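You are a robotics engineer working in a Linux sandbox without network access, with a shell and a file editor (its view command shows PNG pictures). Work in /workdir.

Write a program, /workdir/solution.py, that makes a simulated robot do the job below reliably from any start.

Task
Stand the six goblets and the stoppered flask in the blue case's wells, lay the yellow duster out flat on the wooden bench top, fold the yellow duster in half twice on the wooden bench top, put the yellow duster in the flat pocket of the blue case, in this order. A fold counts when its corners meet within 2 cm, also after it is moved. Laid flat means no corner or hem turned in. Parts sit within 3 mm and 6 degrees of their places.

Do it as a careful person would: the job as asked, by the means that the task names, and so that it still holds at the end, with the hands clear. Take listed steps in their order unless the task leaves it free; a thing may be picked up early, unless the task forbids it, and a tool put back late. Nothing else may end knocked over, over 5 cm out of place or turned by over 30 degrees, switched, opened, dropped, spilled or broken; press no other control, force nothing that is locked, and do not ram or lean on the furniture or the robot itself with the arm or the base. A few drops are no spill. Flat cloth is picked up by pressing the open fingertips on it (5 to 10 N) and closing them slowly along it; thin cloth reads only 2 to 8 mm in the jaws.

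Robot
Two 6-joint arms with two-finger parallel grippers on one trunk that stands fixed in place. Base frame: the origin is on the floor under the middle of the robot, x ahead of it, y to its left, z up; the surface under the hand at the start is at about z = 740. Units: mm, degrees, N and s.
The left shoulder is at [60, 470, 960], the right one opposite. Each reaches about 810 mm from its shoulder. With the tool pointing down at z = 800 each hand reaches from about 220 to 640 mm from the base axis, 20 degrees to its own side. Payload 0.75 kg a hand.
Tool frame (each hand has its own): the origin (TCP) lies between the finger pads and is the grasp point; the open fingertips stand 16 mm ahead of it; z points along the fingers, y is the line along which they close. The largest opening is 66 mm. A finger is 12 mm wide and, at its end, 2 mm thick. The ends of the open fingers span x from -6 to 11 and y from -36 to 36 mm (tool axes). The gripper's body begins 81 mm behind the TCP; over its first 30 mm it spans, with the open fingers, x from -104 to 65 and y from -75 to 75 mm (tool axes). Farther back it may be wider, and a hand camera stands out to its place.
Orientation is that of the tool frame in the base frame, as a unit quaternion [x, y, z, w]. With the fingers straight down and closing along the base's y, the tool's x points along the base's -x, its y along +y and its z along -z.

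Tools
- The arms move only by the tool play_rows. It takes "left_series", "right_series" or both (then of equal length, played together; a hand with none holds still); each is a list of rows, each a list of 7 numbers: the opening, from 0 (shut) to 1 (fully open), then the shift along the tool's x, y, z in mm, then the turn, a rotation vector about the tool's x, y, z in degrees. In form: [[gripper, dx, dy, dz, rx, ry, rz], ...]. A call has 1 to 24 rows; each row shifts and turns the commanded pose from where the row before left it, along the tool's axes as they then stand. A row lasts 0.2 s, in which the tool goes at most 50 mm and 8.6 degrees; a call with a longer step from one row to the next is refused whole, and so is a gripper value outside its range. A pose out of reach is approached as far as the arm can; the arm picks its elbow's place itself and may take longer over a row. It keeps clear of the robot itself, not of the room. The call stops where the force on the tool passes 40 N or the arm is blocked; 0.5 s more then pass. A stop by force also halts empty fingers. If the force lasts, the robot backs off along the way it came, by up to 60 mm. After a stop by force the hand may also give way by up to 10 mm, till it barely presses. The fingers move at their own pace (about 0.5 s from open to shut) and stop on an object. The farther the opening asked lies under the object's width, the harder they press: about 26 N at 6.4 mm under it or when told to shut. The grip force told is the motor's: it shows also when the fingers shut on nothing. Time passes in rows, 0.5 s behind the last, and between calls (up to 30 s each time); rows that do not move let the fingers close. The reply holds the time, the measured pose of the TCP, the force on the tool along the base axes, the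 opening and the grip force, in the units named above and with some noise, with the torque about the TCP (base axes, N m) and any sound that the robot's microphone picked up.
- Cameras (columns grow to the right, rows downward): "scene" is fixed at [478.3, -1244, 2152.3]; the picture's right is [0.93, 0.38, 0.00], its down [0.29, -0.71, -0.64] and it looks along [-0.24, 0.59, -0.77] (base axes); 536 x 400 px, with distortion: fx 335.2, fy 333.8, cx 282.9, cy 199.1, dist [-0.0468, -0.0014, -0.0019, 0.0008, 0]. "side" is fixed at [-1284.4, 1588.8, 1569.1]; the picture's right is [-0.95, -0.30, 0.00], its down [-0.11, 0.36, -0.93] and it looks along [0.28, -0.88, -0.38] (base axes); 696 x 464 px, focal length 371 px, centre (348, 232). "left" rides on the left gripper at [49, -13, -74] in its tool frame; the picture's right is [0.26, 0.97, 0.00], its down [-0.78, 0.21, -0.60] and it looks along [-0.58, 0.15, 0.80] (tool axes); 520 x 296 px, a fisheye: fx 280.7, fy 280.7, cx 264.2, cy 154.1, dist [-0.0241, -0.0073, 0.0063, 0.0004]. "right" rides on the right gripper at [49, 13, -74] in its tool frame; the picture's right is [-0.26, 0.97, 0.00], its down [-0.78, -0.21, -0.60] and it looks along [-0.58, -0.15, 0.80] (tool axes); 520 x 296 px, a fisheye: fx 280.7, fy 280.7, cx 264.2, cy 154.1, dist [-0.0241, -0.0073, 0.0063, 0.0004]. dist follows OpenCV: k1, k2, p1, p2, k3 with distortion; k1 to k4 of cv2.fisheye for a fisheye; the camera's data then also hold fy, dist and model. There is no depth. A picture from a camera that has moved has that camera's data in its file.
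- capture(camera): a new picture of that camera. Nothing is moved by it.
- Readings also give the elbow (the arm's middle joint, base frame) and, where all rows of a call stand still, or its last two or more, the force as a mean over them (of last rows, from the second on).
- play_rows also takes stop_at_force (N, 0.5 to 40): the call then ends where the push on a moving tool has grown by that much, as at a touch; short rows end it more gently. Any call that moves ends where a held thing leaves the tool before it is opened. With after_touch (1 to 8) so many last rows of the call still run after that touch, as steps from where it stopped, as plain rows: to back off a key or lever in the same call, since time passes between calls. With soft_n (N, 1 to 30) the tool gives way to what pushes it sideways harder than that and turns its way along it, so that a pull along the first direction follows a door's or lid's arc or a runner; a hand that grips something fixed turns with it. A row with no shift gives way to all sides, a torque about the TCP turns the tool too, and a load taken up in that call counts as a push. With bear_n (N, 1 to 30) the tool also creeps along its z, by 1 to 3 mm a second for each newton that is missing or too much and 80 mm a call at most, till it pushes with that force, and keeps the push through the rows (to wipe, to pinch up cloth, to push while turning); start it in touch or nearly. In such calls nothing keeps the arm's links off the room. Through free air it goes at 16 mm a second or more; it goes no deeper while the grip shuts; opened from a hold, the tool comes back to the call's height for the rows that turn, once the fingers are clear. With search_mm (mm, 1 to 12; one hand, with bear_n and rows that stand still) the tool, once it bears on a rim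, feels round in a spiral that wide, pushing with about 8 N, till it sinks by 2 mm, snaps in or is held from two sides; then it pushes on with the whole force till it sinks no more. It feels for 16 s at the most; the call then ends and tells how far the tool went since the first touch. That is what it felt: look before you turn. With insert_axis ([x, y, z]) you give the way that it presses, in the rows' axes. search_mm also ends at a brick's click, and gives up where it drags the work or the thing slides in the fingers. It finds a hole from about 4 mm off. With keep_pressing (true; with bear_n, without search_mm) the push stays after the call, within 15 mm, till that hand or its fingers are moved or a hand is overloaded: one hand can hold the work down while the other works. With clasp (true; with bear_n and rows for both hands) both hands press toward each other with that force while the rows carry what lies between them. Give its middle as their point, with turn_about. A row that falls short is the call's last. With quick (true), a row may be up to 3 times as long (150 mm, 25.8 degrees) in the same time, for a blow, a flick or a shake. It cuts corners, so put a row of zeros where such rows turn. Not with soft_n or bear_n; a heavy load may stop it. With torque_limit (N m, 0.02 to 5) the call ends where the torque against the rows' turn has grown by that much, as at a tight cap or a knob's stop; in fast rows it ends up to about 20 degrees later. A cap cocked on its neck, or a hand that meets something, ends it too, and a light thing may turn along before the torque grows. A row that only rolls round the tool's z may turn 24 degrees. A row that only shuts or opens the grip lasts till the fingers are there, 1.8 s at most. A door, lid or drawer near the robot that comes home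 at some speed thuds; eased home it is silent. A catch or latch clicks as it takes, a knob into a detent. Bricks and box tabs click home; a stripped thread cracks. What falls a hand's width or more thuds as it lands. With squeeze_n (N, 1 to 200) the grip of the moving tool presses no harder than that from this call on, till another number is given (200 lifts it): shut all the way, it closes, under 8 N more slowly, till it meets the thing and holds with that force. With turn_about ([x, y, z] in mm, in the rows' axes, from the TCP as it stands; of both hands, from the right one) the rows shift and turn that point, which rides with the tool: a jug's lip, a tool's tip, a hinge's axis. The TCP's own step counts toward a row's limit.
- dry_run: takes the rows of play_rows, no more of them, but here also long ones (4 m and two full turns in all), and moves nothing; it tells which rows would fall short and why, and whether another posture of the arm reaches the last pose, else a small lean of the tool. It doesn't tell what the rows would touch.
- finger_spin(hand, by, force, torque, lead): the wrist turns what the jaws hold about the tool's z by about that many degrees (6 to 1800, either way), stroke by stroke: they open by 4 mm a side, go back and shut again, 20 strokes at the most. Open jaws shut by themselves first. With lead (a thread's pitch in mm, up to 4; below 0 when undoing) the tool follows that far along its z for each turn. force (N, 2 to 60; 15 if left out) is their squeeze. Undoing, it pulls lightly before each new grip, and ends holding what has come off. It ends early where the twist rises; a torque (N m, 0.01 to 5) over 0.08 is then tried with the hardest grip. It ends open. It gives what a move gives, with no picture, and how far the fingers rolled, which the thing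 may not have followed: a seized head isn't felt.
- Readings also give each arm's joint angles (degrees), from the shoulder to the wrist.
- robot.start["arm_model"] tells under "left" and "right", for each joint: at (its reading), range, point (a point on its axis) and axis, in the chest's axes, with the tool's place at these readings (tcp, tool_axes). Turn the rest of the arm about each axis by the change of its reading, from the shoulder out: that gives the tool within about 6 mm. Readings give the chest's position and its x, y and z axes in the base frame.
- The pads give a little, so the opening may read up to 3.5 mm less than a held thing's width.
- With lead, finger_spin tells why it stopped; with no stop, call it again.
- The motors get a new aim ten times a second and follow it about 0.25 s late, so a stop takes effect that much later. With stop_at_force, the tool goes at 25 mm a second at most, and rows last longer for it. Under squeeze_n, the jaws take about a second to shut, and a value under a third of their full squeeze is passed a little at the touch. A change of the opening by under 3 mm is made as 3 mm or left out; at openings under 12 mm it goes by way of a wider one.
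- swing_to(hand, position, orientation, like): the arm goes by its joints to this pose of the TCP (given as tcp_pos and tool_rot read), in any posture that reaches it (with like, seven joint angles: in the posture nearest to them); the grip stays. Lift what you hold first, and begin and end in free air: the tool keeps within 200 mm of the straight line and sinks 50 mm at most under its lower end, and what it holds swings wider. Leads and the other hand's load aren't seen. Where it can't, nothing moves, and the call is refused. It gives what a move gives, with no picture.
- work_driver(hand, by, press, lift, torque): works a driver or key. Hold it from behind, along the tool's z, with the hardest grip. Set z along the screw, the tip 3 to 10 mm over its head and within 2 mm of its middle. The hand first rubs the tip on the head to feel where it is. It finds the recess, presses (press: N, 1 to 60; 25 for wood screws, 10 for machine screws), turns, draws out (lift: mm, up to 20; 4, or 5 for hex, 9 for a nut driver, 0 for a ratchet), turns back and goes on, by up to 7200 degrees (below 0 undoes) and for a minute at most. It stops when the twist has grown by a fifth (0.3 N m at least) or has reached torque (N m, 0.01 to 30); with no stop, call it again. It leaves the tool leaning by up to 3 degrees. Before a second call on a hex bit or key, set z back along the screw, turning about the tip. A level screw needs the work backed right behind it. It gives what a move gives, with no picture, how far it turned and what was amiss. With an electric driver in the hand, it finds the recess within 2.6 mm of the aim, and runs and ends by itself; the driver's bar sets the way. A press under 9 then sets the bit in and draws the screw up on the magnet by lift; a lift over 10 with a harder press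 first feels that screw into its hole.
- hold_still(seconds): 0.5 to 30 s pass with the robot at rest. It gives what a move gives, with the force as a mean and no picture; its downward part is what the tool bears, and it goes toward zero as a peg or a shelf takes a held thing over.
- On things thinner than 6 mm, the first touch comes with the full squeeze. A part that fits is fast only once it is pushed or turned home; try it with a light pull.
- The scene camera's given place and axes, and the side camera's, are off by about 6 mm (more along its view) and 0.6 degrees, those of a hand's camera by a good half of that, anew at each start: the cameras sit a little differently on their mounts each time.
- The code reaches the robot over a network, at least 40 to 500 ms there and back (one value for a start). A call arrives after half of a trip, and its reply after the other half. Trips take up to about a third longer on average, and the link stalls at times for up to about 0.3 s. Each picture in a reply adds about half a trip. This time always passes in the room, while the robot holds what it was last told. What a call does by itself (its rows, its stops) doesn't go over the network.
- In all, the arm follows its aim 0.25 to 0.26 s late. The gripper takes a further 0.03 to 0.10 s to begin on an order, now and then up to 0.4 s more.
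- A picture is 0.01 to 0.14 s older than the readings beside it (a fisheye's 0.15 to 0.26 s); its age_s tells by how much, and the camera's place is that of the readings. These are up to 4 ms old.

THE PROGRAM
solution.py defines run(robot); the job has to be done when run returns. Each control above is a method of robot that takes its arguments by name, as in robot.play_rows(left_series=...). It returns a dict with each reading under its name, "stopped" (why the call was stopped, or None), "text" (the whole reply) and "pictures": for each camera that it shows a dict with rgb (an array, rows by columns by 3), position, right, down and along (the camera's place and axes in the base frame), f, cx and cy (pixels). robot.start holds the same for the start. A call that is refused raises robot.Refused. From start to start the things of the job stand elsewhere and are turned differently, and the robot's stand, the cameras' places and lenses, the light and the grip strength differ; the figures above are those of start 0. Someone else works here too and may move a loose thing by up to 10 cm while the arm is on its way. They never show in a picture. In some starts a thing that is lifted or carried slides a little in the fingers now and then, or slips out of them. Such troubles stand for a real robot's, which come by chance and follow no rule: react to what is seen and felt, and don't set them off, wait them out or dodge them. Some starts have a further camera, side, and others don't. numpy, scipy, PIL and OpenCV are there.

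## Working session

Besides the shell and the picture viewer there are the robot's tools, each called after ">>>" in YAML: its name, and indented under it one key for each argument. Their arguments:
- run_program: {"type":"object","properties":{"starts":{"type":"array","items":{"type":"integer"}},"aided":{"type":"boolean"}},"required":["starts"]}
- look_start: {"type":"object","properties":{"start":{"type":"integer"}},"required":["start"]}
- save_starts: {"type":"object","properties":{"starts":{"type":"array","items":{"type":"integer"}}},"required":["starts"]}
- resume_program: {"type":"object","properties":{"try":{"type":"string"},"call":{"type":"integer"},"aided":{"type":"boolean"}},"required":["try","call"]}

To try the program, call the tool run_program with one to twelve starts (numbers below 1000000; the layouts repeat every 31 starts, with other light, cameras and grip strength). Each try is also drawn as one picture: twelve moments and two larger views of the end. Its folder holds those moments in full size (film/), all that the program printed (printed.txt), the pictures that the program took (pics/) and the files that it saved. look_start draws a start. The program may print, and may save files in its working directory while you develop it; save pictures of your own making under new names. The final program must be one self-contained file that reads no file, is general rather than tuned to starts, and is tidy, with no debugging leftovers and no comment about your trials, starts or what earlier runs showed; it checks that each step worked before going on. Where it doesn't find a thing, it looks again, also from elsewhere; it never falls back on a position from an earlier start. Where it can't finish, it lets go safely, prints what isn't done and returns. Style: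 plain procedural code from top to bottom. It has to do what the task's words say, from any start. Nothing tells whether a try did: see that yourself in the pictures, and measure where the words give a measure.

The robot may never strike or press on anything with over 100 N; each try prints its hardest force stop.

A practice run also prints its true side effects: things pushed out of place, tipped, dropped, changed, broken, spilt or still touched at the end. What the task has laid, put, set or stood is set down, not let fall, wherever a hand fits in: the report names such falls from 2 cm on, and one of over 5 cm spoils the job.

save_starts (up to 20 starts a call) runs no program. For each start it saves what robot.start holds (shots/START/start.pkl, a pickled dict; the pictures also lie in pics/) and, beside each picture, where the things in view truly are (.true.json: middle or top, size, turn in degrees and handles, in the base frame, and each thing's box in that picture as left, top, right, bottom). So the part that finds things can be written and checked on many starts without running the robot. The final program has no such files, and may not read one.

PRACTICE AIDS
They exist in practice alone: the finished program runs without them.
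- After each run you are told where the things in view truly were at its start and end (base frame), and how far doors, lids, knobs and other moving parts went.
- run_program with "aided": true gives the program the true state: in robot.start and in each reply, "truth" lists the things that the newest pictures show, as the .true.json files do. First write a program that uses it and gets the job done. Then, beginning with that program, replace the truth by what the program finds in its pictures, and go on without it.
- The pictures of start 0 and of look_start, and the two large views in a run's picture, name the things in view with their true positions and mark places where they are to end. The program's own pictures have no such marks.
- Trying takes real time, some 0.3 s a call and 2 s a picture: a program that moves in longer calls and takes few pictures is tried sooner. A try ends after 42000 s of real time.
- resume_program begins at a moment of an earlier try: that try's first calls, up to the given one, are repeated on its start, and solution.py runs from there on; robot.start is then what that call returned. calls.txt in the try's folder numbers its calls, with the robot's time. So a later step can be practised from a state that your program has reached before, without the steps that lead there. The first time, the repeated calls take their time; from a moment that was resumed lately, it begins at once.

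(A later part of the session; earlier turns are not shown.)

```bash
cd /workdir && cat src/e_cloth.py src/f_fold.py
```

```text
# ---------------------------------------------------------------- handling the duster

PINCH_OPENING = 36.0
PINCH_INSET = 28.0               # from a corner, along its diagonal


def tip_of(hand):
    return carry(tool(hand), FINGERTIP)


def yaw_of(hand):
    return heading(tool(hand)[:2, 1]) - 90


def nearest_yaw(hand, spot, pleat):
    """Of the two yaws that make a pleat along `pleat`, the one that twists the wrist less."""
    ahead = bearing(hand, spot)
    return ahead + wrapped(2 * (pleat - ahead)) / 2


def tips_at(hand, spot, height, yaw, tilt=0.0):
    """The pose with the fingertips `height` over a spot of the bench, tilted as far as the reach needs."""
    tip = np.array([spot[0], spot[1], BENCH + height])
    for t in np.arange(tilt, 91, 2.0):
        R = aimed(yaw, t)
        T = pose(tip - R @ FINGERTIP, R)
        if reachable(hand, T) and reachable(hand, shifted(T, 8 * toward(bearing(hand, tip)))):
            return T
    return None


def together(goals, speed=25.0, n=None, **options):
    """Move the hands at once, each in a straight line to its pose."""
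    if any(T is None for T in goals.values()):
        raise GiveUp("the duster is out of reach")
    n = n or max(len(line(tool(hand), T, speed)) for hand, T in goals.items())
    paths = {}
    for hand, T in goals.items():
        q, paths[hand] = ARM[hand]["q"], joint_path(hand, line(tool(hand), T, n=n))
        if paths[hand] is None:
            paths[hand] = list(np.linspace(q, true_joints(hand, T, q), n + 1)[1:])
    return follow(paths, **options)


def board_side():
    """How far to the left the board reaches."""
    return float(carry(WORLD["case"], [[-165, 107, 0], [165, 107, 0]])[:, 1].max())


def holds_cloth(hand):
    return ARM[hand]["grip"] == 0 and ARM[hand]["width"] > 0.7


def pinch_pose(hand, spot, yaw):
    """The pose for a pinch, if the arm reaches it and keeps clear there."""
    T = tips_at(hand, spot, 4, yaw)
    if T is None or T[2, 2] > -0.7 or clearance(hand, shifted(T, -4 * UP), PINCH_OPENING) < 7:
        return None
    return T


def pinch(hand, T, opening=PINCH_OPENING, force=6):
    """Press the fingertips on the cloth, close them along it and lift a little."""
    if length(tool(hand)[:2, 3] - T[:2, 3]) > 60:
        go(hand, raised(hand, T, np.clip(tool(hand)[2, 3] - T[2, 3], 60, 170)), grip=opening)
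    go(hand, raised(hand, T, 40), grip=opening)
    move(hand, T, speed=14)
    press = dict(bear_n=force, insert_axis=(T[:3, :3].T @ -UP).tolist())
    play({hand: still_rows(hand, 6)}, **press)
    dev_print("pinch", hand, carry(T, FINGERTIP).round(), "yaw", round(yaw_of(hand)), "tilt", round(np.degrees(np.arccos(-T[2, 2]))), "down", gap(tool(hand), T).round(1), ARM[hand]["force"])  #DEV
    for _ in range(3):
        widths = np.r_[np.arange(ARM[hand]["width"] - 4, 0, -4), 0, 0, 0]
        if not play({hand: [[w / FULL, 0.05 * (-1) ** k, 0, 0, 0, 0, 0] for k, w in enumerate(widths)]}, **press):
            break
    ARM[hand]["grip"] = 0.0
    dev_print(" shut", gap(tool(hand), T).round(1), "width", ARM[hand]["width"])  #DEV
    move(hand, raised(hand, T, 14), speed=12)
    anchor(hand)
    return holds_cloth(hand)


def let_go(hands, rise=70.0):
    for hand in hands:
        ARM[hand]["grip"] = 24.0
    play({hand: still_rows(hand, 2) for hand in hands})
    together({hand: raised(hand, tool(hand), rise) for hand in hands}, speed=18)


def smooth_out(shifts, level=BENCH):
    """Let go by pressing the pleats down and opening the fingers, each hand moving by its shift."""
    down = {hand: shifted(tool(hand), (level - 2 - tip_of(hand)[2]) * UP) for hand in shifts}
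    together(down, n=2, rest=1)
    dev_print("pressed", [(tip_of(h).round(1), ARM[h]["force"]) for h in shifts])  #DEV
    follow({hand: joint_path(hand, line(T, shifted(T, [*shifts[hand], 0]), n=10)) for hand, T in down.items()},
           grips=np.linspace(8, PINCH_OPENING + 4, 10), rest=2)
    dev_print("spread", [(tip_of(h).round(1), ARM[h]["force"], ARM[h]["width"]) for h in shifts])  #DEV
    together({hand: raised(hand, tool(hand), 70) for hand in shifts}, speed=18)


def drag(spot, shift, swivel=0.0, opening=56.0):
    """Press the left fingertips on the cloth and draw it along the bench, turning it by `swivel`."""
    yaw = nearest_yaw("left", spot, heading(shift) - swivel / 2)
    T, end = pinch_pose("left", spot, yaw), pinch_pose("left", spot + shift, yaw + swivel)
    if T is None or end is None:
        return False
    go("left", raised("left", T, 45), grip=opening)
    move("left", T, speed=14)
    trace("left", [T] * 5 + line(T, end, n=int(min(length(shift) / 8 + 1, 17))), rest=1,
          bear_n=3, insert_axis=(T[:3, :3].T @ -UP).tolist())
    dev_print("drag", np.round(spot), np.round(shift), round(swivel), "miss", gap(tool("left"), end).round(1), ARM["left"]["force"])  #DEV
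    move("left", raised("left", tool("left"), 45), speed=16)
    anchor("left")
    return True


def slide(frame, shift, swivel):
    """Shift and turn the flat duster, pulling it where it follows by itself."""
    middle, way = frame.mean(0), unit(shift)
    aside = np.clip(107 ** 2 * np.radians(swivel) / max(length(shift), 1), -85, 85) * np.array([way[1], -way[0]])
    for ahead in (75, 55, 35, 15):
        arm = ahead * way + aside
        moved = shift + turn(2, swivel)[:2, :2] @ arm - arm
        if (middle + arm + moved)[0] > BENCH_EDGE + 35 and drag(middle + arm, moved, swivel):
            return


def pinch_spot(shape, corner, yaw):
    """The place nearest to a corner where both fingertips stand on the cloth."""
    depth = cv2.distanceTransform(shape["patch"].astype(np.uint8), cv2.DIST_L2, 5)
    spots = level_grid(-45, 46, -45, 46, 0, 1.0)[..., :2].reshape(-1, 2) + corner["tip"]
    pads = [turn(2, yaw)[:2, :2] @ (x, y * (PINCH_OPENING / 2 + 1)) for x in (-4, 4) for y in (-1, 0, 1)]
    margin = np.min([sample(depth, (spots + pad - MAP_ORIGIN)[:, ::-1]) for pad in pads], axis=0)
    cost = np.linalg.norm(spots - corner["tip"], axis=1) + 4 * np.maximum(6 - margin, 0)
    return spots[cost.argmin()] if margin[cost.argmin()] > 2 else corner["tip"] + 20 * corner["inward"]


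def cornerness(corner):
    """From 0 to 1: how much a pointed place looks like one of the cloth's own corners, lying flat."""
    sides = np.minimum(corner["runs"], 130) / 130
    return float(np.exp(-((corner["angle"] - 90) / 28) ** 2 - (corner["blunt"] / 7) ** 2 - (corner["rough"] / 2) ** 2)
                 * (0.3 + 0.45 * sides.min() + 0.25 * sides.max()))


def hem_between(shape, a, b):
    """How far the outline strays from the straight line between two corners, the better way round."""
    outline = shape["outline"]
    i, j = sorted(int(np.linalg.norm(outline - c["tip"], axis=1).argmin()) for c in (a, b))
    off = np.abs(cross2(unit(b["tip"] - a["tip"]), outline - a["tip"]))
    return min(off[i:j + 1].mean(), np.r_[off[j:], off[:i + 1]].mean())


def plan_pinch(hand, shape, corner, pleat=None, turned=0.0):
    """A pinch near a corner, with its pleat along `pleat` if possible; after it the wrist can turn by `turned`."""
    ahead, plans = bearing(hand, corner["tip"]), []
    pleat = heading(corner["inward"]) if pleat is None else pleat
    for flip in (0, 180):
        for off in (0, -15, 15, -30, 30, -50, 50, -75, 75):
            yaw = ahead + wrapped(pleat + flip + off - ahead)
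            bend = max(abs(yaw - ahead), abs(yaw + turned - bearing(hand, (350, 300))))
            if bend < (60 if hand == "right" else 140):
                plans.append((abs(off) + 0.1 * bend, yaw))
    for _, yaw in sorted(plans):
        T = pinch_pose(hand, pinch_spot(shape, corner, yaw), yaw)
        if T is not None:
            return T
    return None


def best_pair(shape):
    """Two pointed places that are likely the ends of one hem: one for the right hand, one for the left."""
    corners = [c for c in shape["corners"] if plan_pinch("left", shape, c) is not None]
    best = (-np.inf, None, None)
    for a in corners:
        near = plan_pinch("right", shape, a) is not None
        ease = 0.25 if near else 0.2 - length(a["tip"] - shoulder("right")[:2]) / 3000
        for b in corners:
            apart = length(a["tip"] - b["tip"])
            if apart > 90:
                score = (cornerness(a) + cornerness(b) + ease + min(apart, 240) / 200 - max(apart - 275, 0) / 40
                         - min(hem_between(shape, a, b), 30) / 40)
                best = max(best, (score, a, b), key=lambda entry: entry[0])
    return best[1:]


def hand_over(shape, corner):
    """Drag a corner with the left hand to where the right hand can pinch it."""
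    goal = np.array([305.0, board_side() + 65])
    if not pinch("left", plan_pinch("left", shape, corner)):
        return let_go(["left"])
    spot, yaw = tip_of("left")[:2], yaw_of("left")
    if length(spot - goal) > 110:
        ahead = bearing("left", goal)
        yaw = ahead + np.clip(wrapped(yaw - ahead) + wrapped(heading(spot - goal) - heading(corner["inward"])), -130, 130)
    together({"left": tips_at("left", goal + 25 * unit(spot - goal), 22, yaw)}, speed=22)
    together({"left": tips_at("left", goal, 5, yaw)}, speed=12)
    let_go(["left"])


def held_line(x, height, span, yaws):
    y = board_side() + np.interp(x, (300, 550), (55, 42))
    ahead, slack = bearing("right", (x, y)), np.interp(x, (330, 500), (28, 3))
    return {"right": tips_at("right", (x, y), height, np.clip(yaws["right"], ahead - slack, ahead + slack)),
            "left": tips_at("left", (x, y + span), height, yaws["left"])}


def stretch():
    """Draw the left hand outward till the cloth between the hands is taut; returns the span."""
    for _ in range(3):
        before = tip_of("left")
        outward = unit((before - tip_of("right")) * [1, 1, 0])
        play({"left": still_rows("left", 16)}, bear_n=2, insert_axis=(tool("left")[:3, :3].T @ outward).tolist())
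        dev_print("stretch", (tip_of("left") - before).round(1), "span", round(length(tip_of("left") - tip_of("right"))), [(ARM[h]["width"], ARM[h]["force"]) for h in ARM])  #DEV
        if length(tip_of("left") - before) < 25:
            break
    span = length(tip_of("left") - tip_of("right"))
    move("left", shifted(tool("left"), -12 * outward))
    anchor("left")
    return span


def take_both(shape, a, b):
    """Pinch one corner with each hand; returns the hands' yaws for a hem held across, or None."""
    turned = wrapped(90 - heading(b["tip"] - a["tip"]))
    poses = {"right": plan_pinch("right", shape, a, 90 - turned), "left": plan_pinch("left", shape, b, 90 - turned, turned)}
    if any(T is None for T in poses.values()):
        return None
    park("left")
    for hand, T in poses.items():
        if not pinch(hand, T):
            let_go([h for h in ARM if ARM[h]["grip"] == 0])
            return None
    return {"right": np.clip(yaw_of("right") + turned, 45, 95), "left": yaw_of("left") + turned}


def hang(yaws):
    """Lift the duster clear of the bench with both hands and draw it taut; returns the span."""
    span = length(tip_of("left") - tip_of("right"))
    together(held_line(340, 200, span, yaws))
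    together(held_line(340, 330, span, yaws))
    return stretch() - 6


def sweep(stations, span, yaws, speed=20.0):
    """Lead the held hem through stations (x, height) in one smooth move."""
    paths = {hand: [] for hand in ARM}
    poses = {hand: tool(hand) for hand in ARM}
    for x, height in stations:
        goals = held_line(x, height, span, yaws)
        if any(T is None for T in goals.values()):
            raise GiveUp("the duster is out of reach")
        n = max(len(line(poses[hand], T, speed)) for hand, T in goals.items())
        for hand, T in goals.items():
            q = paths[hand][-1] if paths[hand] else ARM[hand]["q"]
            paths[hand] += (joint_path(hand, line(poses[hand], T, n=n), q)
                            or list(np.linspace(q, true_joints(hand, T, q), n + 1)[1:]))
        poses = goals
    return follow(paths)


# How far the hands are ahead of the lower hem, and how high, while hanging cloth comes to lie on the bench.
LAYING = np.array([(0, 258), (37, 226), (86, 188), (158, 122), (218, 58), (242, 21), (258, 5)])


def open_out(shape, a, b, longer=0.0):
    """Lift the duster by two pointed places and lay it down so that its lower hem lies near."""
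    yaws = take_both(shape, a, b)
    if yaws is None:
        return
    span = hang(yaws)
    dev_scene(); dev_report("hanging")  #DEV
    sweep([(262, 335)] + [(262 + ahead, height + longer) for ahead, height in LAYING[:4]] + [(425, 70), (410, 28)], span, yaws)
    let_go(list(ARM))


def lay_flat(shape, a, b):
    """Lift the duster by its two near corners and draw it down flat toward the robot."""
    yaws = take_both(shape, a, b)
    if yaws is None:
        return
    span = hang(yaws)
    start = next(x for x in range(580, 400, -4) if all(held_line(x, h, span, yaws)["right"] is not None for h in (300, 258)))
    dev_print("start", start)  #DEV
    sweep([(start, 300)], span, yaws)
    play({hand: still_rows(hand, 4) for hand in ARM})
    WORLD["held"] = span, yaws; dev_mark("hung")  #DEV
    sweep([(start - ahead, height) for ahead, height in LAYING], span, yaws)
    dev_mark("laid"); dev_scene(); snap("left"); snap("right"); dev_report("laid")  #DEV
    smooth_out({"left": (-22, 5), "right": (-22, -5)})


# ---------------------------------------------------------------- folding

HALF_LAYING = np.array([(0, 134), (24, 112), (60, 84), (104, 46), (130, 16), (144, 6)])


def fold_line(frame):
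    """The middles of the right and the left hem."""
    return (frame[0] + frame[1]) / 2, (frame[2] + frame[3]) / 2


def right_pinch(spot, along):
    for off in (0, -8, 8, -16, 16):
        T = pinch_pose("right", spot, along + off)
        if T is not None:
            return T
    return None


def place_for_folding():
    """Where the middle of the right hem is to lie, and the fold's heading, for the right hand to pinch it."""
    for x in range(410, 290, -10):
        along = np.interp(x, (320, 390), (68, 88))
        for y in board_side() + np.array([55, 62, 70]):
            spots = np.array([x, y]) + [(0, 0), (5, 0), (0, 4), (0, -4)]
            if all(right_pinch(spot, along) is not None for spot in spots):
                return spots[0] - 12 * toward(along)[:2], along
    raise GiveUp("the right hand cannot reach the duster beside the case")


def slide_for_folding(frame):
    right, left = fold_line(frame)
    goal, along = place_for_folding()
    dev_print("goal", goal.round(), along)  #DEV
    slide(frame, goal + length(left - right) / 2 * toward(along)[:2] - frame.mean(0), along - heading(left - right))


def first_fold(frame):
    """Pinch the middles of the two side hems, lift till both halves hang together and lay them down."""
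    right, left = fold_line(frame)
    across = unit(left - right)
    poses = {"right": right_pinch(right + 12 * across, heading(across)),
             "left": pinch_pose("left", left - 12 * across, heading(across) - 180)}
    if any(T is None for T in poses.values()):
        return False
    park("left")
    for hand, T in poses.items():
        if not pinch(hand, T):
            let_go([h for h in ARM if ARM[h]["grip"] == 0])
            return False
    dev_mark("pinched"); dev_scene(); dev_report("pinched")  #DEV
    span, yaws = length(tip_of("left") - tip_of("right")), {"right": 90, "left": -90}
    together({hand: raised(hand, tool(hand), 150) for hand in ARM}, speed=14)
    dev_scene(); dev_report("hanging")  #DEV
    sweep([(440, 165)], span, yaws)
    play({hand: still_rows(hand, 3) for hand in ARM})
    dev_mark("fold1up"); dev_scene(); dev_report("hanging")  #DEV
    sweep([(440 - ahead, height) for ahead, height in HALF_LAYING], span, yaws, speed=14)
    dev_scene(); dev_report("laid")  #DEV
    let_go(list(ARM))
    return True


def lay_down(start, way, yaw, level=BENCH, stations=None):
    """Lay what hangs from the left hand on a level, its lower end at `start`, drawing it along `way`."""
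    poses = [tips_at("left", start + ahead * way, height + level - BENCH, yaw) for ahead, height in
             [(0, 170)] + list(HALF_LAYING if stations is None else stations)]
    move("left", poses[0], speed=16, rest=4)
    dev_scene(); dev_report("hanging")  #DEV
    trace("left", [T for a, b in zip(poses, poses[1:]) for T in line(a, b, 14)])
    dev_scene(); dev_report("laid")  #DEV
    let_go(["left"])


def second_fold(frame):
    """Pinch the strip in its middle, lift it till both ends hang together and lay it down."""
    middle, along = frame.mean(0), unit(frame[2] + frame[3] - frame[0] - frame[1])
    yaw = nearest_yaw("left", middle, heading(along) - 90)
    if not pinch("left", pinch_pose("left", middle, yaw)):
        return let_go(["left"])
    dev_scene(); dev_report("pinched")  #DEV
    move("left", raised("left", tool("left"), 150), speed=14)
    dev_mark("fold2up"); dev_scene(); dev_report("hanging")  #DEV
    lay_down(np.array([400.0, board_side() + 120]), np.array([0.0, 1.0]), 0)
```

```bash
cd /workdir && cat src/z_dev.py src/t_lib.py src/t_fold2.py src/t_fold1.py build.sh show.py crop.py lg.sh; cat shots/5/pics/000_scene.true.json | head -c 3500
```

```text
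# ---------------------------------------------------------------- development harness
import pickle, time, traceback
DEV = dict(views=[], calls=[], lines=[], n=0)
RESUME = None
np.set_printoptions(linewidth=200, suppress=True, precision=1)


class Spy:
    def __init__(self, robot):
        self._r, self.start, self.Refused = robot, robot.start, robot.Refused
        DEV["truth"] = robot.start.get("truth"); DEV["clock"] = robot.start.get("clock")

    def __getattr__(self, name):
        def call(**k):
            DEV["n"] += 1
            r = getattr(self._r, name)(**k)
            DEV["truth"] = r.get("truth")
            for t in dev_truth("blue presentation case"): WORLD.setdefault("true_case", np.r_[t["centre"][:2], 0])
            DEV["clock"] = r.get("clock", DEV.get("clock"))
            DEV["calls"].append((DEV["n"], name, {a: b for a, b in k.items() if "series" not in a}, r["text"], r.get("truth")))
            return r
        return call


def dev_print(*a):
    DEV["lines"].append("[%d %.0fs] " % (DEV["n"], DEV.get("clock") or 0) + " ".join(str(x) for x in a))


def dev_view(view):
    view["id"] = len(DEV["views"]); view["call"] = DEV["n"]; view["truth"] = DEV.get("truth")
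    view["tools"] = {h: tool(h) for h in ARM}; view["mount"] = mount(view["hand"]); view["case"] = WORLD.get("case")
    DEV["views"].append(view)


def dev_truth(name):
    return [t for t in DEV.get("truth") or [] if t["name"] == name]


def dev_map():
    """truth frame -> program frame"""
    return WORLD["case"] @ pose(-WORLD["true_case"])


def dev_cloth():
    t = dev_truth("yellow duster")
    if not t:
        dev_scene(); t = dev_truth("yellow duster")
    if not t:
        return None
    return carry(dev_map(), t[0]["own_corners"])


def dev_report(tag):
    t = dev_truth("yellow duster")
    if t:
        c = dev_cloth()
        dev_print(tag, "open", t[0]["lies_open"], "top", t[0]["top_z"], "corners", c.round().tolist(),
                  "sides", [round(length(c[i] - c[(i + 1) % 4])) for i in range(4)], {k: v for k, v in t[0].items() if k not in ("name", "centre", "corners", "top_z", "own_corners", "lies_open", "box")})


def dev_mark(name):
    dev_print("MARK", name, "call", DEV["n"])
    pickle.dump((DEV["n"], ARM, {k: v for k, v in WORLD.items() if k not in ("robot", "views")}), open("mark_%s.pkl" % name, "wb"))


def dev_resume(robot):
    if not RESUME:
        return False
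    import base64
    DEV["n"], arm, world = pickle.loads(base64.b64decode(RESUME))
    for h in ARM: ARM[h].update(arm[h])
    WORLD.update(world); WORLD["robot"] = robot
    if "left_tcp_pos" in robot.start: take_readings(robot.start)
    return True


def dev_scene():
    WORLD["robot"].capture(camera="scene")


def dev_save():
    for v in DEV["views"]:
        for k in [k for k, x in v.items() if k != "rgb" and isinstance(x, np.ndarray) and x.size > 20000]:
            del v[k]
    pickle.dump(dict(views=DEV["views"], calls=DEV["calls"], arm=ARM, world={k: v for k, v in WORLD.items() if k != "robot"},
                     extra=DEV.get("extra"), shown=DEV.get("shown")), open("log.pkl", "wb"))
    open("log.txt", "w").write("\n".join(DEV["lines"]) + "\n")


def run(robot):
    t = time.time()
    try:
        main(Spy(robot))
    except Exception:
        dev_print(traceback.format_exc()); print(traceback.format_exc()[-600:])
    dev_print("real time", round(time.time() - t))
    dev_save()


def dev_draw(shape, flat, views, truth=None, centre=None):
    c = np.rint(centre if centre is not None else (shape["middle"] if shape else np.array([450, 250])))
    G = level_grid(c[0] - 200, c[0] + 200, c[1] - 200, c[1] + 200, BENCH + 1, 1.0)[::-1, ::-1]
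    im = np.zeros((400, 400, 3), np.float32); done = np.zeros((400, 400), bool)
    for v in views:
        v.setdefault("image", v["rgb"].astype(np.float32))
        px = project(v, G); ok = sample((~ARM[v["hand"]]["fingers"]).astype(np.float32), px) > 0.99
        im[ok & ~done] = sample(v["image"], px)[ok & ~done]; done |= ok
    im = im.astype(np.uint8).copy()
    P = lambda p: (int(round(c[1] + 199 - p[1])), int(round(c[0] + 199 - p[0])))
    if shape:
        for p, d in zip(shape["outline"][::3], shape["doubtful"][::3]): cv2.circle(im, P(p), 0, (255, 0, 0) if d else (0, 0, 255), -1)
        for k in shape["corners"]:
            cv2.line(im, P(k["at"]), P(k["at"] + 20 * k["inward"]), (255, 0, 255), 1)
            cv2.putText(im, "%d %.1f %.1f %d/%d" % (k["angle"], k["blunt"], k["rough"], *k["runs"]), (min(max(P(k["at"])[0] - 50, 0), 280), P(k["at"] - 14 * k["inward"])[1] + 4), 0, 0.36, (0, 0, 0), 1, cv2.LINE_AA)
    if truth is not None:
        for i, p in enumerate(truth):
            cv2.circle(im, P(p), 4, (0, 160, 0) if p[2] < 745 else (255, 0, 0), 1); cv2.putText(im, str(i), (P(p)[0] + 4, P(p)[1] - 4), 0, 0.4, (0, 110, 0), 1)
    return im


def dev_shape(shape, flat, tag="map"):
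    views = [v for v in DEV["views"][DEV.get("mapped", 0):] if v["width"] > 60 and v["T"][2, 3] > 950][-5:] if tag == "map" else DEV["views"][-1:]
    DEV["mapped"] = len(DEV["views"])
    t = dev_truth("yellow duster")
    v = DEV["views"][-1]; v["tag"] = tag; v["group"] = [w["id"] for w in views]
    DEV.setdefault("shown", {})[v["id"]] = dev_draw(shape, flat, views, dev_cloth() if t and "true_case" in WORLD else None)
    dev_print(tag, "view", v["id"], "n", len(views), "area", shape and shape["area"], "open", t and t[0]["lies_open"])


def dev_begin(robot):
    if not dev_resume(robot):
        wake_up(robot)
        park("left"); calibrate("right"); park("right"); calibrate("left")
        anchor("left"); dev_mark("cal")


def show_corner(c):
    return "%s q%.2f" % (c["tip"].round(), cornerness(c))


def right_look(spot, z):
    for yaw, tilt, dist in ((65, 45, 330), (45, 50, 330)):
        T = viewing_pose("right", [*spot, z], yaw, tilt, dist)
        if reachable("right", T) and clearance("right", T, FULL) > 8:
            go("right", T, grip=FULL, rest=2); snap("right")


def close_looks(spot):
    for yaw, tilt, dist in ((-90, 35, 220), (-160, 30, 220), (0, 10, 220), (110, 30, 220)):
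        T = viewing_pose("left", [*spot, BENCH], yaw, tilt, dist)
        if reachable("left", T) and clearance("left", T, FULL) > 12 and carry(T, finger_points(FULL))[:, 2].min() > 775:
            go("left", raised("left", T, 50), grip=FULL); go("left", T, rest=2); snap("left"); go("left", raised("left", T, 50))


def main(robot):
    dev_begin(robot)
    frame = np.array([[283, 130], [425, 122], [425, 408], [285, 406]], float)
    global lay_down
    old = lay_down
    def spy(*a, **k):
        right_look(tip_of("left")[:2], 840); park("right")
        old(*a, **k)
    lay_down = spy
    second_fold(frame)
    shape = survey(np.array([400.0, 280.0])); dev_report("fold2"); dev_print("frame", frame_of(shape).round().tolist()); anchor("left"); dev_mark("fold2")
    close_looks(shape["middle"])


def main(robot):
    dev_begin(robot)
    for k in range(3):
        shape = survey(np.array([400.0, 280.0])); frame = frame_of(shape); dev_print("frame", frame.round().tolist()); dev_report("flat")
        if first_fold(frame):
            break
        slide_for_folding(frame)
    park("right")
    shape = survey(np.array([370.0, 270.0])); dev_report("fold1"); dev_print("frame", frame_of(shape).round().tolist()); anchor("left"); dev_mark("fold1")
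#!/bin/bash
# build.sh TESTFILE [MARK.pkl] : development build
cd /workdir; cat src/[a-s]_*.py src/z_dev.py src/t_lib.py src/$1.py > solution.py
if [ -n "$2" ]; then echo "RESUME = '$(base64 -w0 $2)'" >> solution.py; python3 -c "import pickle;print('call',pickle.load(open('$2','rb'))[0])"; fi
python3 -c "import solution"
import sys,pickle,numpy as np,cv2
from mont import montage
# show.py OUT cols scale RUN:id,id,... [file.png ...]
ims=[];lab=[]
for a in sys.argv[4:]:
    if a.endswith('.png'): ims.append(cv2.imread(a)); lab.append(a.split('/')[-1]); continue
    raw=a.endswith('!'); a=a.rstrip('!')
    run,ids=a.split(':'); L=pickle.load(open(f'runs/{run}/log.pkl','rb')); V=L['views']; S=L.get('shown') or {}
    sel=[]
    for p in ids.split(','):
        if '~' in p: x,y=p.split('~'); sel+=list(range(len(V)))[int(x or 0):(int(y) if y else None)]
        elif p.lstrip('-').isdigit(): sel.append(int(p))
        else: sel+=[v['id'] for v in V if v.get('tag')==p]
    for i in sel: ims.append((S.get(V[i]['id'],V[i]['rgb']) if not raw else V[i]['rgb'])[:,:,::-1].copy()); lab.append(f"{run.split('start')[1]}:{V[i]['id']} c{V[i]['call']} {V[i].get('tag','')}")
montage(ims,int(sys.argv[2]),sys.argv[1],float(sys.argv[3]),lab)
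import pickle,sys,numpy as np,cv2
from mont import montage
L=pickle.load(open('/workdir/runs/%s/log.pkl'%sys.argv[1],'rb'))
V=L['views']
if len(sys.argv)>2: V=[V[int(i)] for i in sys.argv[2].split(',')]
def enh(im):
    im=im.astype(np.float32); 
    return np.clip(255*(im/255)**1.8,0,255).astype(np.uint8)
ims=[cv2.resize(enh(v['rgb'][0:200,140:400,::-1][::-1,::-1]),None,fx=1.9,fy=1.9,interpolation=cv2.INTER_CUBIC) for v in V]
montage(ims,4,'v/a.png',1.0,[str(v['id'])+v['hand'] for v in V])
#!/bin/bash
grep -v "view [0-9]* \(left\|right\)" runs/$1/log.txt | sed 's/array//g; s/ {}//; s/\.0\([],]\)/\1/g; s/  */ /g' | cut -c1-${2:-200}
{"time_s": 0.0, "things": [{"name": "small goblet", "centre": [320.0, -175.0, 782.0], "size": [34.0, 34.0, 60.0], "yaw": -90.0, "tilt": 0, "foot_top_z": [752.0, 812.0], "box": [138, 209, 149, 223]}, {"name": "small goblet", "centre": [544.0, -304.0, 782.0], "size": [34.0, 34.0, 60.0], "yaw": 91.0, "tilt": 0, "foot_top_z": [752.0, 812.0], "box": [79, 221, 91, 235]}, {"name": "small goblet", "centre": [402.0, -183.0, 782.0], "size": [34.0, 34.0, 60.0], "yaw": 148.0, "tilt": 0, "foot_top_z": [752.0, 812.0], "box": [122, 217, 132, 231]}, {"name": "small goblet", "centre": [356.0, -273.0, 782.0], "size": [34.0, 34.0, 60.0], "yaw": -117.0, "tilt": 0, "foot_top_z": [752.0, 812.0], "box": [120, 202, 131, 216]}, {"name": "small goblet", "centre": [473.0, -201.0, 782.0], "size": [34.0, 34.0, 60.0], "yaw": 78.0, "tilt": 0, "foot_top_z": [752.0, 812.0], "box": [106, 224, 117, 238]}, {"name": "small goblet", "centre": [460.0, -260.0, 782.0], "size": [34.0, 34.0, 60.0], "yaw": -90.0, "tilt": 0, "foot_top_z": [752.0, 812.0], "box": [101, 216, 111, 225]}, {"name": "engraved flask", "centre": [555.0, -175.0, 805.0], "size": [51.0, 51.0, 107.0], "yaw": -90.0,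 "tilt": 0, "foot_top_z": [752.0, 859.0], "box": [89, 232, 105, 254]}, {"name": "flask stopper", "centre": [523.0, -251.0, 771.0], "size": [22.0, 22.0, 39.0], "yaw": -90.0, "tilt": 0, "foot_top_z": [752.0, 791.0], "box": [95, 230, 100, 237]}, {"name": "yellow duster", "centre": [470.0, 350.0, 756.0], "corners": [[368.0, 333.0, 741.0], [481.0, 261.0, 741.0], [571.0, 434.0, 744.0], [559.0, 434.0, 750.0]], "top_z": 793.0, "own_corners": [[368.0, 333.0, 741.0], [398.0, 370.0, 766.0], [571.0, 409.0, 741.0], [481.0, 261.0, 741.0]], "lies_open": 0.28, "box": [171, 290, 208, 346]}, {"name": "wooden bench top", "top": [630.0, 110.0, 740.0], "size": [1180.0, 780.0], "yaw": 90.0}, {"name": "flat pocket of the blue case", "top": [385.0, -17.0, 756.0], "size": [190.0, 179.0], "yaw": 90.0}, {"name": "goblet set board", "centre": [445.0, -110.0, 753.0], "size": [400.0, 330.0, 26.0], "yaw": -90.0, "tilt": 0, "foot_top_z": [740.0, 766.0], "box": [74, 201, 188, 296]}, {"name": "blue presentation case", "centre": [445.0, -17.0, 767.0], "size": [200.0, 310.0, 30.0], "yaw": -90.0, "tilt": 0, "foot_top_z": [752.0, 782.0], "box": [95, 228, 185, 292]}]}
```

View /workdir/start0/pics/000_scene.png

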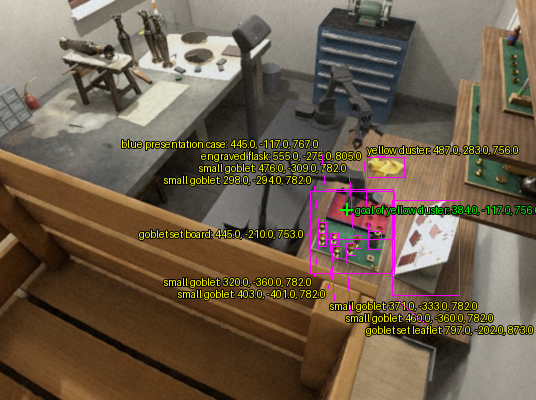

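```bash
cd /workdir && ls runs/024_start5 runs/024_start5/film runs/024_start5/pics | head -60; ./lg.sh 024_start5 260; ./lg.sh 021_start5 260 | tail -30
```

```text
runs/024_start5:
calls.txt
film
film.png
log.pkl
log.txt
mark_fold2.pkl
mark_fold2up.pkl
pics
printed.txt
solution.py

runs/024_start5/film:
00_427s.png
01_449s.png
02_449s.png
03_450s.png
04_453s.png
05_453s.png
06_466s.png
07_466s.png
08_471s.png
09_496s.png
10_496s.png
11_506s.png

runs/024_start5/pics:
284_left.json
284_left.png
293_scene.json
293_scene.png
295_scene.json
295_scene.png
297_right.json
297_right.png
299_right.json
299_right.png
302_scene.json
302_scene.png
304_scene.json
304_scene.png
308_left.json
308_left.png
310_left.json
310_left.png
313_left.json
313_left.png
317_left.json
317_left.png
322_left.json
322_left.png
326_left.json
326_left.png
[239 434s] pinch left [354. 266. 744.] yaw 0 tilt 0 down [-1.6 -0.1 -1.6 -0.2 0.1 0.1] [-0.7 -0.1 10.6]
[240 448s] shut [-0.5 0.5 -1.5 -0.1 -0.1 0. ] width 8.8
[243 450s] pinched open 0.47 top 771.0 corners [[436, 145, 746], [391, 137, 741], [407, 405, 746], [406, 373, 744]] sides [46, 269, 32, 230]
[244 453s] MARK fold2up call 244
[245 453s] hanging open 0.22 top 920.0 corners [[437, 315, 801], [393, 138, 743], [405, 405, 748], [405, 256, 786]] sides [192, 267, 154, 69]
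[252 466s] hanging open 0.22 top 917.0 corners [[475, 250, 791], [393, 137, 746], [438, 380, 741], [432, 196, 782]] sides [146, 248, 189, 69]
[254 471s] laid open 0.32 top 782.0 corners [[480, 263, 741], [394, 149, 753], [432, 382, 754], [449, 244, 743]] sides [143, 236, 140, 36]
[260 479s] map view 3 n 3 area 24703.0 open 0.33
[260 479s] fold2 open 0.33 top 783.0 corners [[480, 264, 742], [392, 149, 752], [431, 387, 750], [449, 243, 742]] sides [145, 242, 146, 37]
[260 479s] frame [[379, 143], [518, 283], [408, 388], [323, 306]]
[260 479s] MARK fold2 call 260
[276 506s] real time 163
[187 336s] map view 3 n 4 area 74046.0 open 0.97
[187 336s] frame [[272, 143], [532, 121], [561, 387], [284, 423]]
[187 336s] flat open 0.97 top 753.0 corners [[535, 115, 746], [280, 152, 753], [290, 420, 741], [556, 388, 741]] sides [258, 269, 268, 274]
[187 336s] goal [326. 137.] 70.85714285714286
[190 345s] drag [341. 193.] [-58. 19.] -15 miss [ 8.6 -6.4 -1. -1.4 -1.5 -0.2] [ 7.6 -5.5 8.5]
[196 352s] map view 5 n 2 area 74821.0 open 0.97
[196 352s] frame [[210, 172], [471, 98], [544, 359], [283, 441]]
[196 352s] flat open 0.97 top 753.0 corners [[469, 95, 746], [223, 179, 752], [287, 440, 741], [539, 359, 741]] sides [260, 268, 265, 274]
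[196 352s] goal [326. 137.] 70.85714285714286
[199 358s] drag [312. 175.] [-12. 4.] -4 miss [ 4.2 -1.8 -1. -0.9 -0.6 -0.3] [ 5.8 -4.1 1.4]
[205 366s] map view 7 n 2 area 74842.0 open 0.98
[205 366s] frame [[208, 177], [463, 94], [543, 358], [283, 443]]
[205 366s] flat open 0.98 top 754.0 corners [[465, 94, 747], [218, 183, 751], [287, 441, 741], [538, 357, 741]] sides [262, 267, 265, 274]
[210 377s] pinch right [339. 147. 744.] yaw 90 tilt 34 down [ 1. 3.7 -0.1 1. -0.2 -0. ] [ -6.5 -10.8 8.2]
[211 382s] shut [ 8.1 4.8 -0.3 2. -0.9 -0.4] width 1.7
[217 392s] pinch left [410. 389. 744.] yaw -106 tilt 0 down [-0.6 -0.2 -1.9 -0. -0.1 0. ] [ 0. 0.9 10.2]
[218 400s] shut [-0.3 -0.7 -1.8 -0.1 0. 0.1] width 1.6
[220 402s] MARK pinched call 220
[221 402s] pinched open 0.88 top 769.0 corners [[435, 92, 754], [227, 178, 754], [306, 439, 741], [525, 344, 741]] sides [225, 272, 239, 268]
[223 406s] hanging open 0.16 top 918.0 corners [[337, 121, 791], [325, 147, 794], [416, 401, 788], [418, 378, 802]] sides [29, 271, 27, 270]
[225 409s] MARK fold1up call 225
[226 409s] hanging open 0.13 top 914.0 corners [[436, 117, 783], [428, 134, 797], [447, 404, 782], [440, 387, 797]] sides [23, 270, 23, 270]
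[228 414s] laid open 0.48 top 762.0 corners [[404, 116, 746], [384, 136, 747], [405, 408, 742], [396, 382, 742]] sides [28, 273, 28, 266]
[235 426s] map view 9 n 2 area 37980.0 open 0.5
[235 426s] fold1 open 0.5 top 763.0 corners [[407, 118, 747], [386, 138, 745], [407, 408, 744], [398, 382, 742]] sides [29, 271, 28, 264]
[235 426s] frame [[281, 130], [408, 119], [434, 410], [287, 406]]
[235 426s] MARK fold1 call 235
[235 426s] real time 170
```

```bash
cd /workdir && python3 -c "
import pickle
L=pickle.load(open('runs/024_start5/log.pkl','rb'))
for c in L['calls'][:12]:
    print(c[0],c[1],c[2]); print('   ',c[3][:900].replace('\n',' | '))
" | cut -c1-700; sed -n 236,245p runs/024_start5/calls.txt | cut -c1-400
```

```text
236 play_rows {}
    clock: 429.2 | left_tcp_pos: [362.7, 267.1, 930.4] | left_tool_rot: [-0.022, 1.0, -0.015, -0.015] | left_contact_force: [8.9, -5.8, -0.9] | left_torque: [0.03, 0.2, 0.0] | left_grip_width: 36.0 | left_finger_force: 0.1 | left_joint angles: [32.5, 6.2, 0.0, 107.7, 2.7, 66.5, 33.9] | left_elbow: [137.0, 421.1, 1252.0] | right_tcp_pos: [297.6, -431.4, 1012.7] | right_tool_rot: [0.034, 0.999, -0.005, 0.008] | right_contact_force: [2.8, 1.6, -3.9] | right_torque: [0.08, -0.15, -0.03] | right_grip_width: 23.7 | right_finger_force: 0.0 | right_joint angles: [9.9, -22.1, 0.0, 121.3, -0.8, 80.1, 13.8] | right_elbow: [2.9, -480.0, 1260.2] | left joints allow a turn about the tool's z of: [210.0, -
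237 play_rows {}
    clock: 430.7 | left_tcp_pos: [362.8, 267.7, 798.8] | left_tool_rot: [-0.027, 0.999, -0.01, -0.015] | left_contact_force: [1.7, -1.4, 4.6] | left_torque: [0.06, 0.16, 0.02] | left_grip_width: 36.0 | left_finger_force: 0.1 | left_joint angles: [32.7, 21.0, 0.0, 116.2, 2.8, 43.6, 33.7] | left_elbow: [197.0, 381.9, 1219.1] | right_tcp_pos: [297.8, -431.5, 1012.9] | right_tool_rot: [0.034, 0.999, -0.005, 0.008] | right_contact_force: [2.2, 0.5, -3.0] | right_torque: [0.12, -0.14, -0.04] | right_grip_width: 23.7 | right_finger_force: 0.1 | right_joint angles: [9.9, -22.1, 0.0, 121.3, -0.8, 80.1, 13.8] | right_elbow: [2.9, -480.0, 1260.2] | left joints allow a turn about the tool's z of: [210.0
238 play_rows {}
    clock: 432.0 | left_tcp_pos: [362.9, 268.1, 759.1] | left_tool_rot: [-0.03, 0.999, -0.011, -0.014] | left_contact_force: [1.0, -1.5, 5.5] | left_torque: [0.13, 0.19, -0.06] | left_grip_width: 36.0 | left_finger_force: 0.2 | left_joint angles: [32.6, 26.9, 0.0, 116.9, 3.2, 36.9, 33.4] | left_elbow: [218.9, 368.0, 1201.0] | right_tcp_pos: [297.8, -431.6, 1013.1] | right_tool_rot: [0.034, 0.999, -0.005, 0.008] | right_contact_force: [2.8, 1.5, -2.6] | right_torque: [0.08, -0.13, -0.02] | right_grip_width: 23.7 | right_finger_force: 0.1 | right_joint angles: [9.8, -22.2, 0.0, 121.3, -0.8, 80.1, 13.8] | right_elbow: [2.9, -480.0, 1260.2] | left joints allow a turn about the tool's z of: [210.
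239 play_rows {'bear_n': 6, 'insert_axis': [1.2246467991473532e-16, 0.0, 1.0]}
    clock: 433.9 | left_tcp_pos: [363.2, 268.0, 758.7] | left_tool_rot: [-0.03, 0.999, -0.011, -0.013] | left_contact_force: [0.3, -1.2, 5.6] | left_mean force: [-0.67, -0.07, 10.56] | left_torque: [0.08, -0.2, -0.04] | left_grip_width: 36.1 | left_finger_force: 0.5 | left_joint angles: [32.6, 26.9, 0.0, 116.9, 3.2, 36.7, 33.4] | left_elbow: [218.9, 368.0, 1201.0] | right_tcp_pos: [297.9, -431.6, 1013.3] | right_tool_rot: [0.034, 0.999, -0.005, 0.008] | right_contact_force: [3.4, 0.3, -3.0] | right_mean force: [2.61, 1.06, -2.45] | right_torque: [0.08, -0.11, -0.07] | right_grip_width: 23.7 | right_finger_force: 0.1 | right_joint angles: [9.8, -22.2, 0.0, 121.2, -0.8, 80.2, 13.8] | right_elb
240 play_rows {'bear_n': 6, 'insert_axis': [1.2246467991473532e-16, 0.0, 1.0]}
    clock: 448.0 | left_tcp_pos: [364.3, 268.6, 758.7] | left_tool_rot: [-0.029, 0.999, -0.01, -0.011] | left_contact_force: [-1.4, 0.9, 10.9] | left_torque: [0.05, 0.11, -0.02] | left_grip_width: 8.8 | left_finger_force: 12.4 | left_joint angles: [32.6, 26.9, 0.0, 116.8, 2.7, 36.7, 33.7] | left_elbow: [218.8, 368.0, 1199.9] | right_tcp_pos: [298.0, -431.9, 1014.5] | right_tool_rot: [0.034, 0.999, -0.006, 0.01] | right_contact_force: [2.2, 0.9, -1.4] | right_torque: [0.08, -0.06, -0.02] | right_grip_width: 23.7 | right_finger_force: 0.1 | right_joint angles: [9.8, -22.3, 0.0, 121.1, -0.8, 80.2, 13.8] | right_elbow: [2.0, -480.2, 1260.1] | left joints allow a turn about the tool's z of: [210.
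241 play_rows {}
    clock: 449.1 | left_tcp_pos: [367.2, 266.6, 776.4] | left_tool_rot: [-0.028, 0.999, -0.013, -0.008] | left_contact_force: [-0.5, 0.5, -7.7] | left_torque: [-0.17, -0.15, 0.04] | left_grip_width: 8.6 | left_finger_force: 12.1 | left_joint angles: [32.5, 24.4, 0.0, 116.4, 2.9, 39.2, 33.5] | left_elbow: [209.9, 374.0, 1208.0] | right_tcp_pos: [298.0, -432.0, 1014.5] | right_tool_rot: [0.034, 0.999, -0.006, 0.01] | right_contact_force: [1.5, 0.8, -0.3] | right_torque: [0.02, -0.05, 0.0] | right_grip_width: 23.7 | right_finger_force: 0.0 | right_joint angles: [9.8, -22.3, 0.0, 121.1, -0.8, 80.2, 13.8] | right_elbow: [2.0, -480.2, 1260.1] | left joints allow a turn about the tool's z of: [210.
242 swing_to {'hand': 'left', 'position': [372.4210439393731, 263.31057089402725, 784.0141893507175], 'orientation': [-0.028230174857604096, 0.9994197752801248, -0.01902046367529381, 0.0011798169819657684], 'like': [32.56089952195644, 24.35269030143525, 0.0, 116.39880335240763, 2.7667060529486776, 39.20307507946037, 33.62841133509016]}
    clock: 450.0 | left_tcp_pos: [367.3, 266.7, 776.6] | left_tool_rot: [-0.028, 0.999, -0.013, -0.007] | left_contact_force: [0.8, -0.6, -2.5] | left_torque: [0.06, 0.16, 0.04] | left_grip_width: 8.6 | left_finger_force: 11.9 | left_joint angles: [32.5, 24.4, 0.0, 116.3, 2.8, 39.2, 33.5] | left_elbow: [210.1, 373.9, 1208.9] | right_tcp_pos: [298.0, -432.0, 1014.6] | right_tool_rot: [0.034, 0.999, -0.006, 0.01] | right_contact_force: [1.4, 0.8, -0.5] | right_torque: [0.05, -0.05, -0.02] | right_grip_width: 23.7 | right_finger_force: 0.0 | right_joint angles: [9.8, -22.3, 0.0, 121.1, -0.8, 80.2, 13.8] | right_elbow: [2.0, -480.2, 1260.1] | chest position: [-0.1, -0.0, 960.1] | chest axes: [[1
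243 capture {'camera': 'scene'}
    taken
244 play_rows {}
    clock: 453.2 | left_tcp_pos: [366.5, 264.0, 928.0] | left_tool_rot: [-0.02, 1.0, -0.02, -0.01] | left_contact_force: [1.5, -0.3, -6.5] | left_torque: [-0.12, -0.21, -0.02] | left_grip_width: 8.5 | left_finger_force: 11.8 | left_joint angles: [32.6, 6.8, 0.0, 107.5, 2.8, 65.4, 33.6] | left_elbow: [139.9, 419.0, 1251.1] | right_tcp_pos: [298.0, -432.0, 1014.7] | right_tool_rot: [0.034, 0.999, -0.006, 0.01] | right_contact_force: [1.4, 0.2, -0.8] | right_torque: [0.08, -0.05, -0.02] | right_grip_width: 23.7 | right_finger_force: 0.0 | right_joint angles: [9.8, -22.4, 0.0, 121.1, -0.8, 80.2, 13.8] | right_elbow: [2.0, -480.2, 1260.1] | left joints allow a turn about the tool's z of: [200.0, 
245 capture {'camera': 'scene'}
    taken
246 play_rows {}
    clock: 457.4 | left_tcp_pos: [366.9, 263.6, 929.2] | left_tool_rot: [-0.02, 1.0, -0.02, -0.009] | left_contact_force: [1.9, -0.9, -5.4] | left_mean force: [1.5, -1.07, -5.37] | left_torque: [-0.11, -0.2, -0.01] | left_grip_width: 8.5 | left_finger_force: 11.4 | left_joint angles: [32.6, 6.7, 0.0, 107.4, 2.8, 65.5, 33.7] | left_elbow: [139.0, 418.9, 1251.0] | right_tcp_pos: [246.5, 73.2, 942.2] | right_tool_rot: [-0.476, 0.791, 0.212, 0.321] | right_contact_force: [-2.5, -9.2, 1.8] | right_mean force: [-2.33, -9.28, 1.38] | right_torque: [-0.24, 0.11, -0.13] | right_grip_width: 65.7 | right_finger_force: 0.1 | right_joint angles: [73.1, 21.5, 0.0, 95.1, -18.4, 19.5, 25.9] | right_elbow: [
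247 capture {'camera': 'right'}
    taken
236 429.2 s play_rows
237 430.7 s play_rows
238 432.0 s play_rows
239 433.9 s play_rows
240 448.0 s play_rows
241 449.1 s play_rows
242 450.0 s swing_to
243 450.2 s capture
244 453.2 s play_rows
245 453.4 s capture
```

```bash
cd /workdir && python3 -c "
import pickle,re
for run in ['021_start5','023_start5','024_start5','017_start5']:
  L=pickle.load(open('runs/%s/log.pkl'%run,'rb')); print(run)
  prev=0
  for c in L['calls']:
    t=c[3]
    g=lambda k: (re.search(k+r': ([-\d.]+)',t) or [0,None])[1]
    if g('clock') is None: continue
    if min(float(g('left_grip_width')),float(g('right_grip_width')))<12 and prev<5: 
        print('  ',c[0],c[1],list(c[2]),g('clock'),'L',g('left_grip_width'),g('left_finger_force'),'R',g('right_grip_width'),g('right_finger_force')); prev+=1
    elif min(float(g('left_grip_width')),float(g('right_grip_width')))>=12: prev=0
L=pickle.load(open('runs/024_start5/log.pkl','rb'))
print(L['calls'][4][3][-700:])
"
```

```text
021_start5
   211 play_rows ['bear_n', 'insert_axis'] 381.7 L 65.8 0.1 R 1.7 33.2
   212 play_rows [] 382.8 L 65.8 0.0 R 1.7 33.3
   213 swing_to ['hand', 'position', 'orientation', 'like'] 383.7 L 65.8 0.0 R 1.7 32.9
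   214 play_rows [] 387.7 L 35.8 0.1 R 1.7 32.9
   215 play_rows [] 389.2 L 35.8 0.0 R 1.7 32.5
023_start5
   192 play_rows ['bear_n', 'insert_axis'] 349.0 L 1.6 33.0 R 40.2 0.0
   193 play_rows [] 350.1 L 1.6 33.6 R 40.2 0.0
   194 swing_to ['hand', 'position', 'orientation', 'like'] 351.0 L 1.6 33.1 R 40.2 0.1
   195 play_rows [] 351.9 L 1.6 33.2 R 40.2 0.0
   211 play_rows ['bear_n', 'insert_axis'] 378.4 L 2.0 24.7 R 40.2 0.1
   212 play_rows [] 379.5 L 2.0 25.0 R 40.2 0.0
   213 swing_to ['hand', 'position', 'orientation', 'like'] 380.4 L 2.0 24.6 R 40.2 0.1
   214 hold_still ['seconds'] 406.1 L 2.0 24.8 R 40.2 0.0
   215 play_rows [] 407.0 L 2.0 25.0 R 40.2 0.0
   230 play_rows ['bear_n', 'insert_axis'] 440.3 L 2.3 4.5 R 40.2 0.0
   231 play_rows [] 441.4 L 2.2 4.7 R 40.2 0.1
   232 swing_to ['hand', 'position', 'orientation', 'like'] 442.3 L 2.2 4.8 R 40.2 0.0
   233 play_rows [] 443.2 L 2.2 5.0 R 40.2 0.1
   251 play_rows [] 469.0 L 0.0 26.2 R 40.2 0.1
   252 play_rows [] 470.5 L 0.0 25.8 R 40.2 0.1
   253 play_rows ['bear_n'] 474.2 L 0.0 25.7 R 40.2 0.1
   254 play_rows [] 475.5 L 0.0 25.1 R 40.2 0.0
   255 swing_to ['hand', 'position', 'orientation', 'like'] 476.4 L 0.0 26.0 R 40.2 0.0
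024_start5
   240 play_rows ['bear_n', 'insert_axis'] 448.0 L 8.8 12.4 R 23.7 0.1
   241 play_rows [] 449.1 L 8.6 12.1 R 23.7 0.0
   242 swing_to ['hand', 'position', 'orientation', 'like'] 450.0 L 8.6 11.9 R 23.7 0.0
   244 play_rows [] 453.2 L 8.5 11.8 R 23.7 0.0
   246 play_rows [] 457.4 L 8.5 11.4 R 65.7 0.1
017_start5
   120 play_rows ['bear_n', 'insert_axis'] 218.4 L 65.8 0.1 R 2.0 33.0
   121 play_rows [] 219.5 L 65.8 0.0 R 1.8 32.8
   122 swing_to ['hand', 'position', 'orientation', 'like'] 220.4 L 65.8 0.1 R 1.8 33.0
   123 play_rows [] 223.9 L 35.8 0.0 R 1.8 33.2
   124 play_rows [] 225.4 L 35.8 0.0 R 1.8 33.5
 -0.011]
left_contact_force: [-1.4, 0.9, 10.9]
left_torque: [0.05, 0.11, -0.02]
left_grip_width: 8.8
left_finger_force: 12.4
left_joint angles: [32.6, 26.9, 0.0, 116.8, 2.7, 36.7, 33.7]
left_elbow: [218.8, 368.0, 1199.9]
right_tcp_pos: [298.0, -431.9, 1014.5]
right_tool_rot: [0.034, 0.999, -0.006, 0.01]
right_contact_force: [2.2, 0.9, -1.4]
right_torque: [0.08, -0.06, -0.02]
right_grip_width: 23.7
right_finger_force: 0.1
right_joint angles: [9.8, -22.3, 0.0, 121.1, -0.8, 80.2, 13.8]
right_elbow: [2.0, -480.2, 1260.1]
left joints allow a turn about the tool's z of: [210.0, -140.0]
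chest position: [-0.2, -0.1, 960.1]
chest axes: [[1.0, 0.0, 0.0001], [0.0, 1.0, 0.0001], [-0.0001, -0.0001, 1.0]]
```

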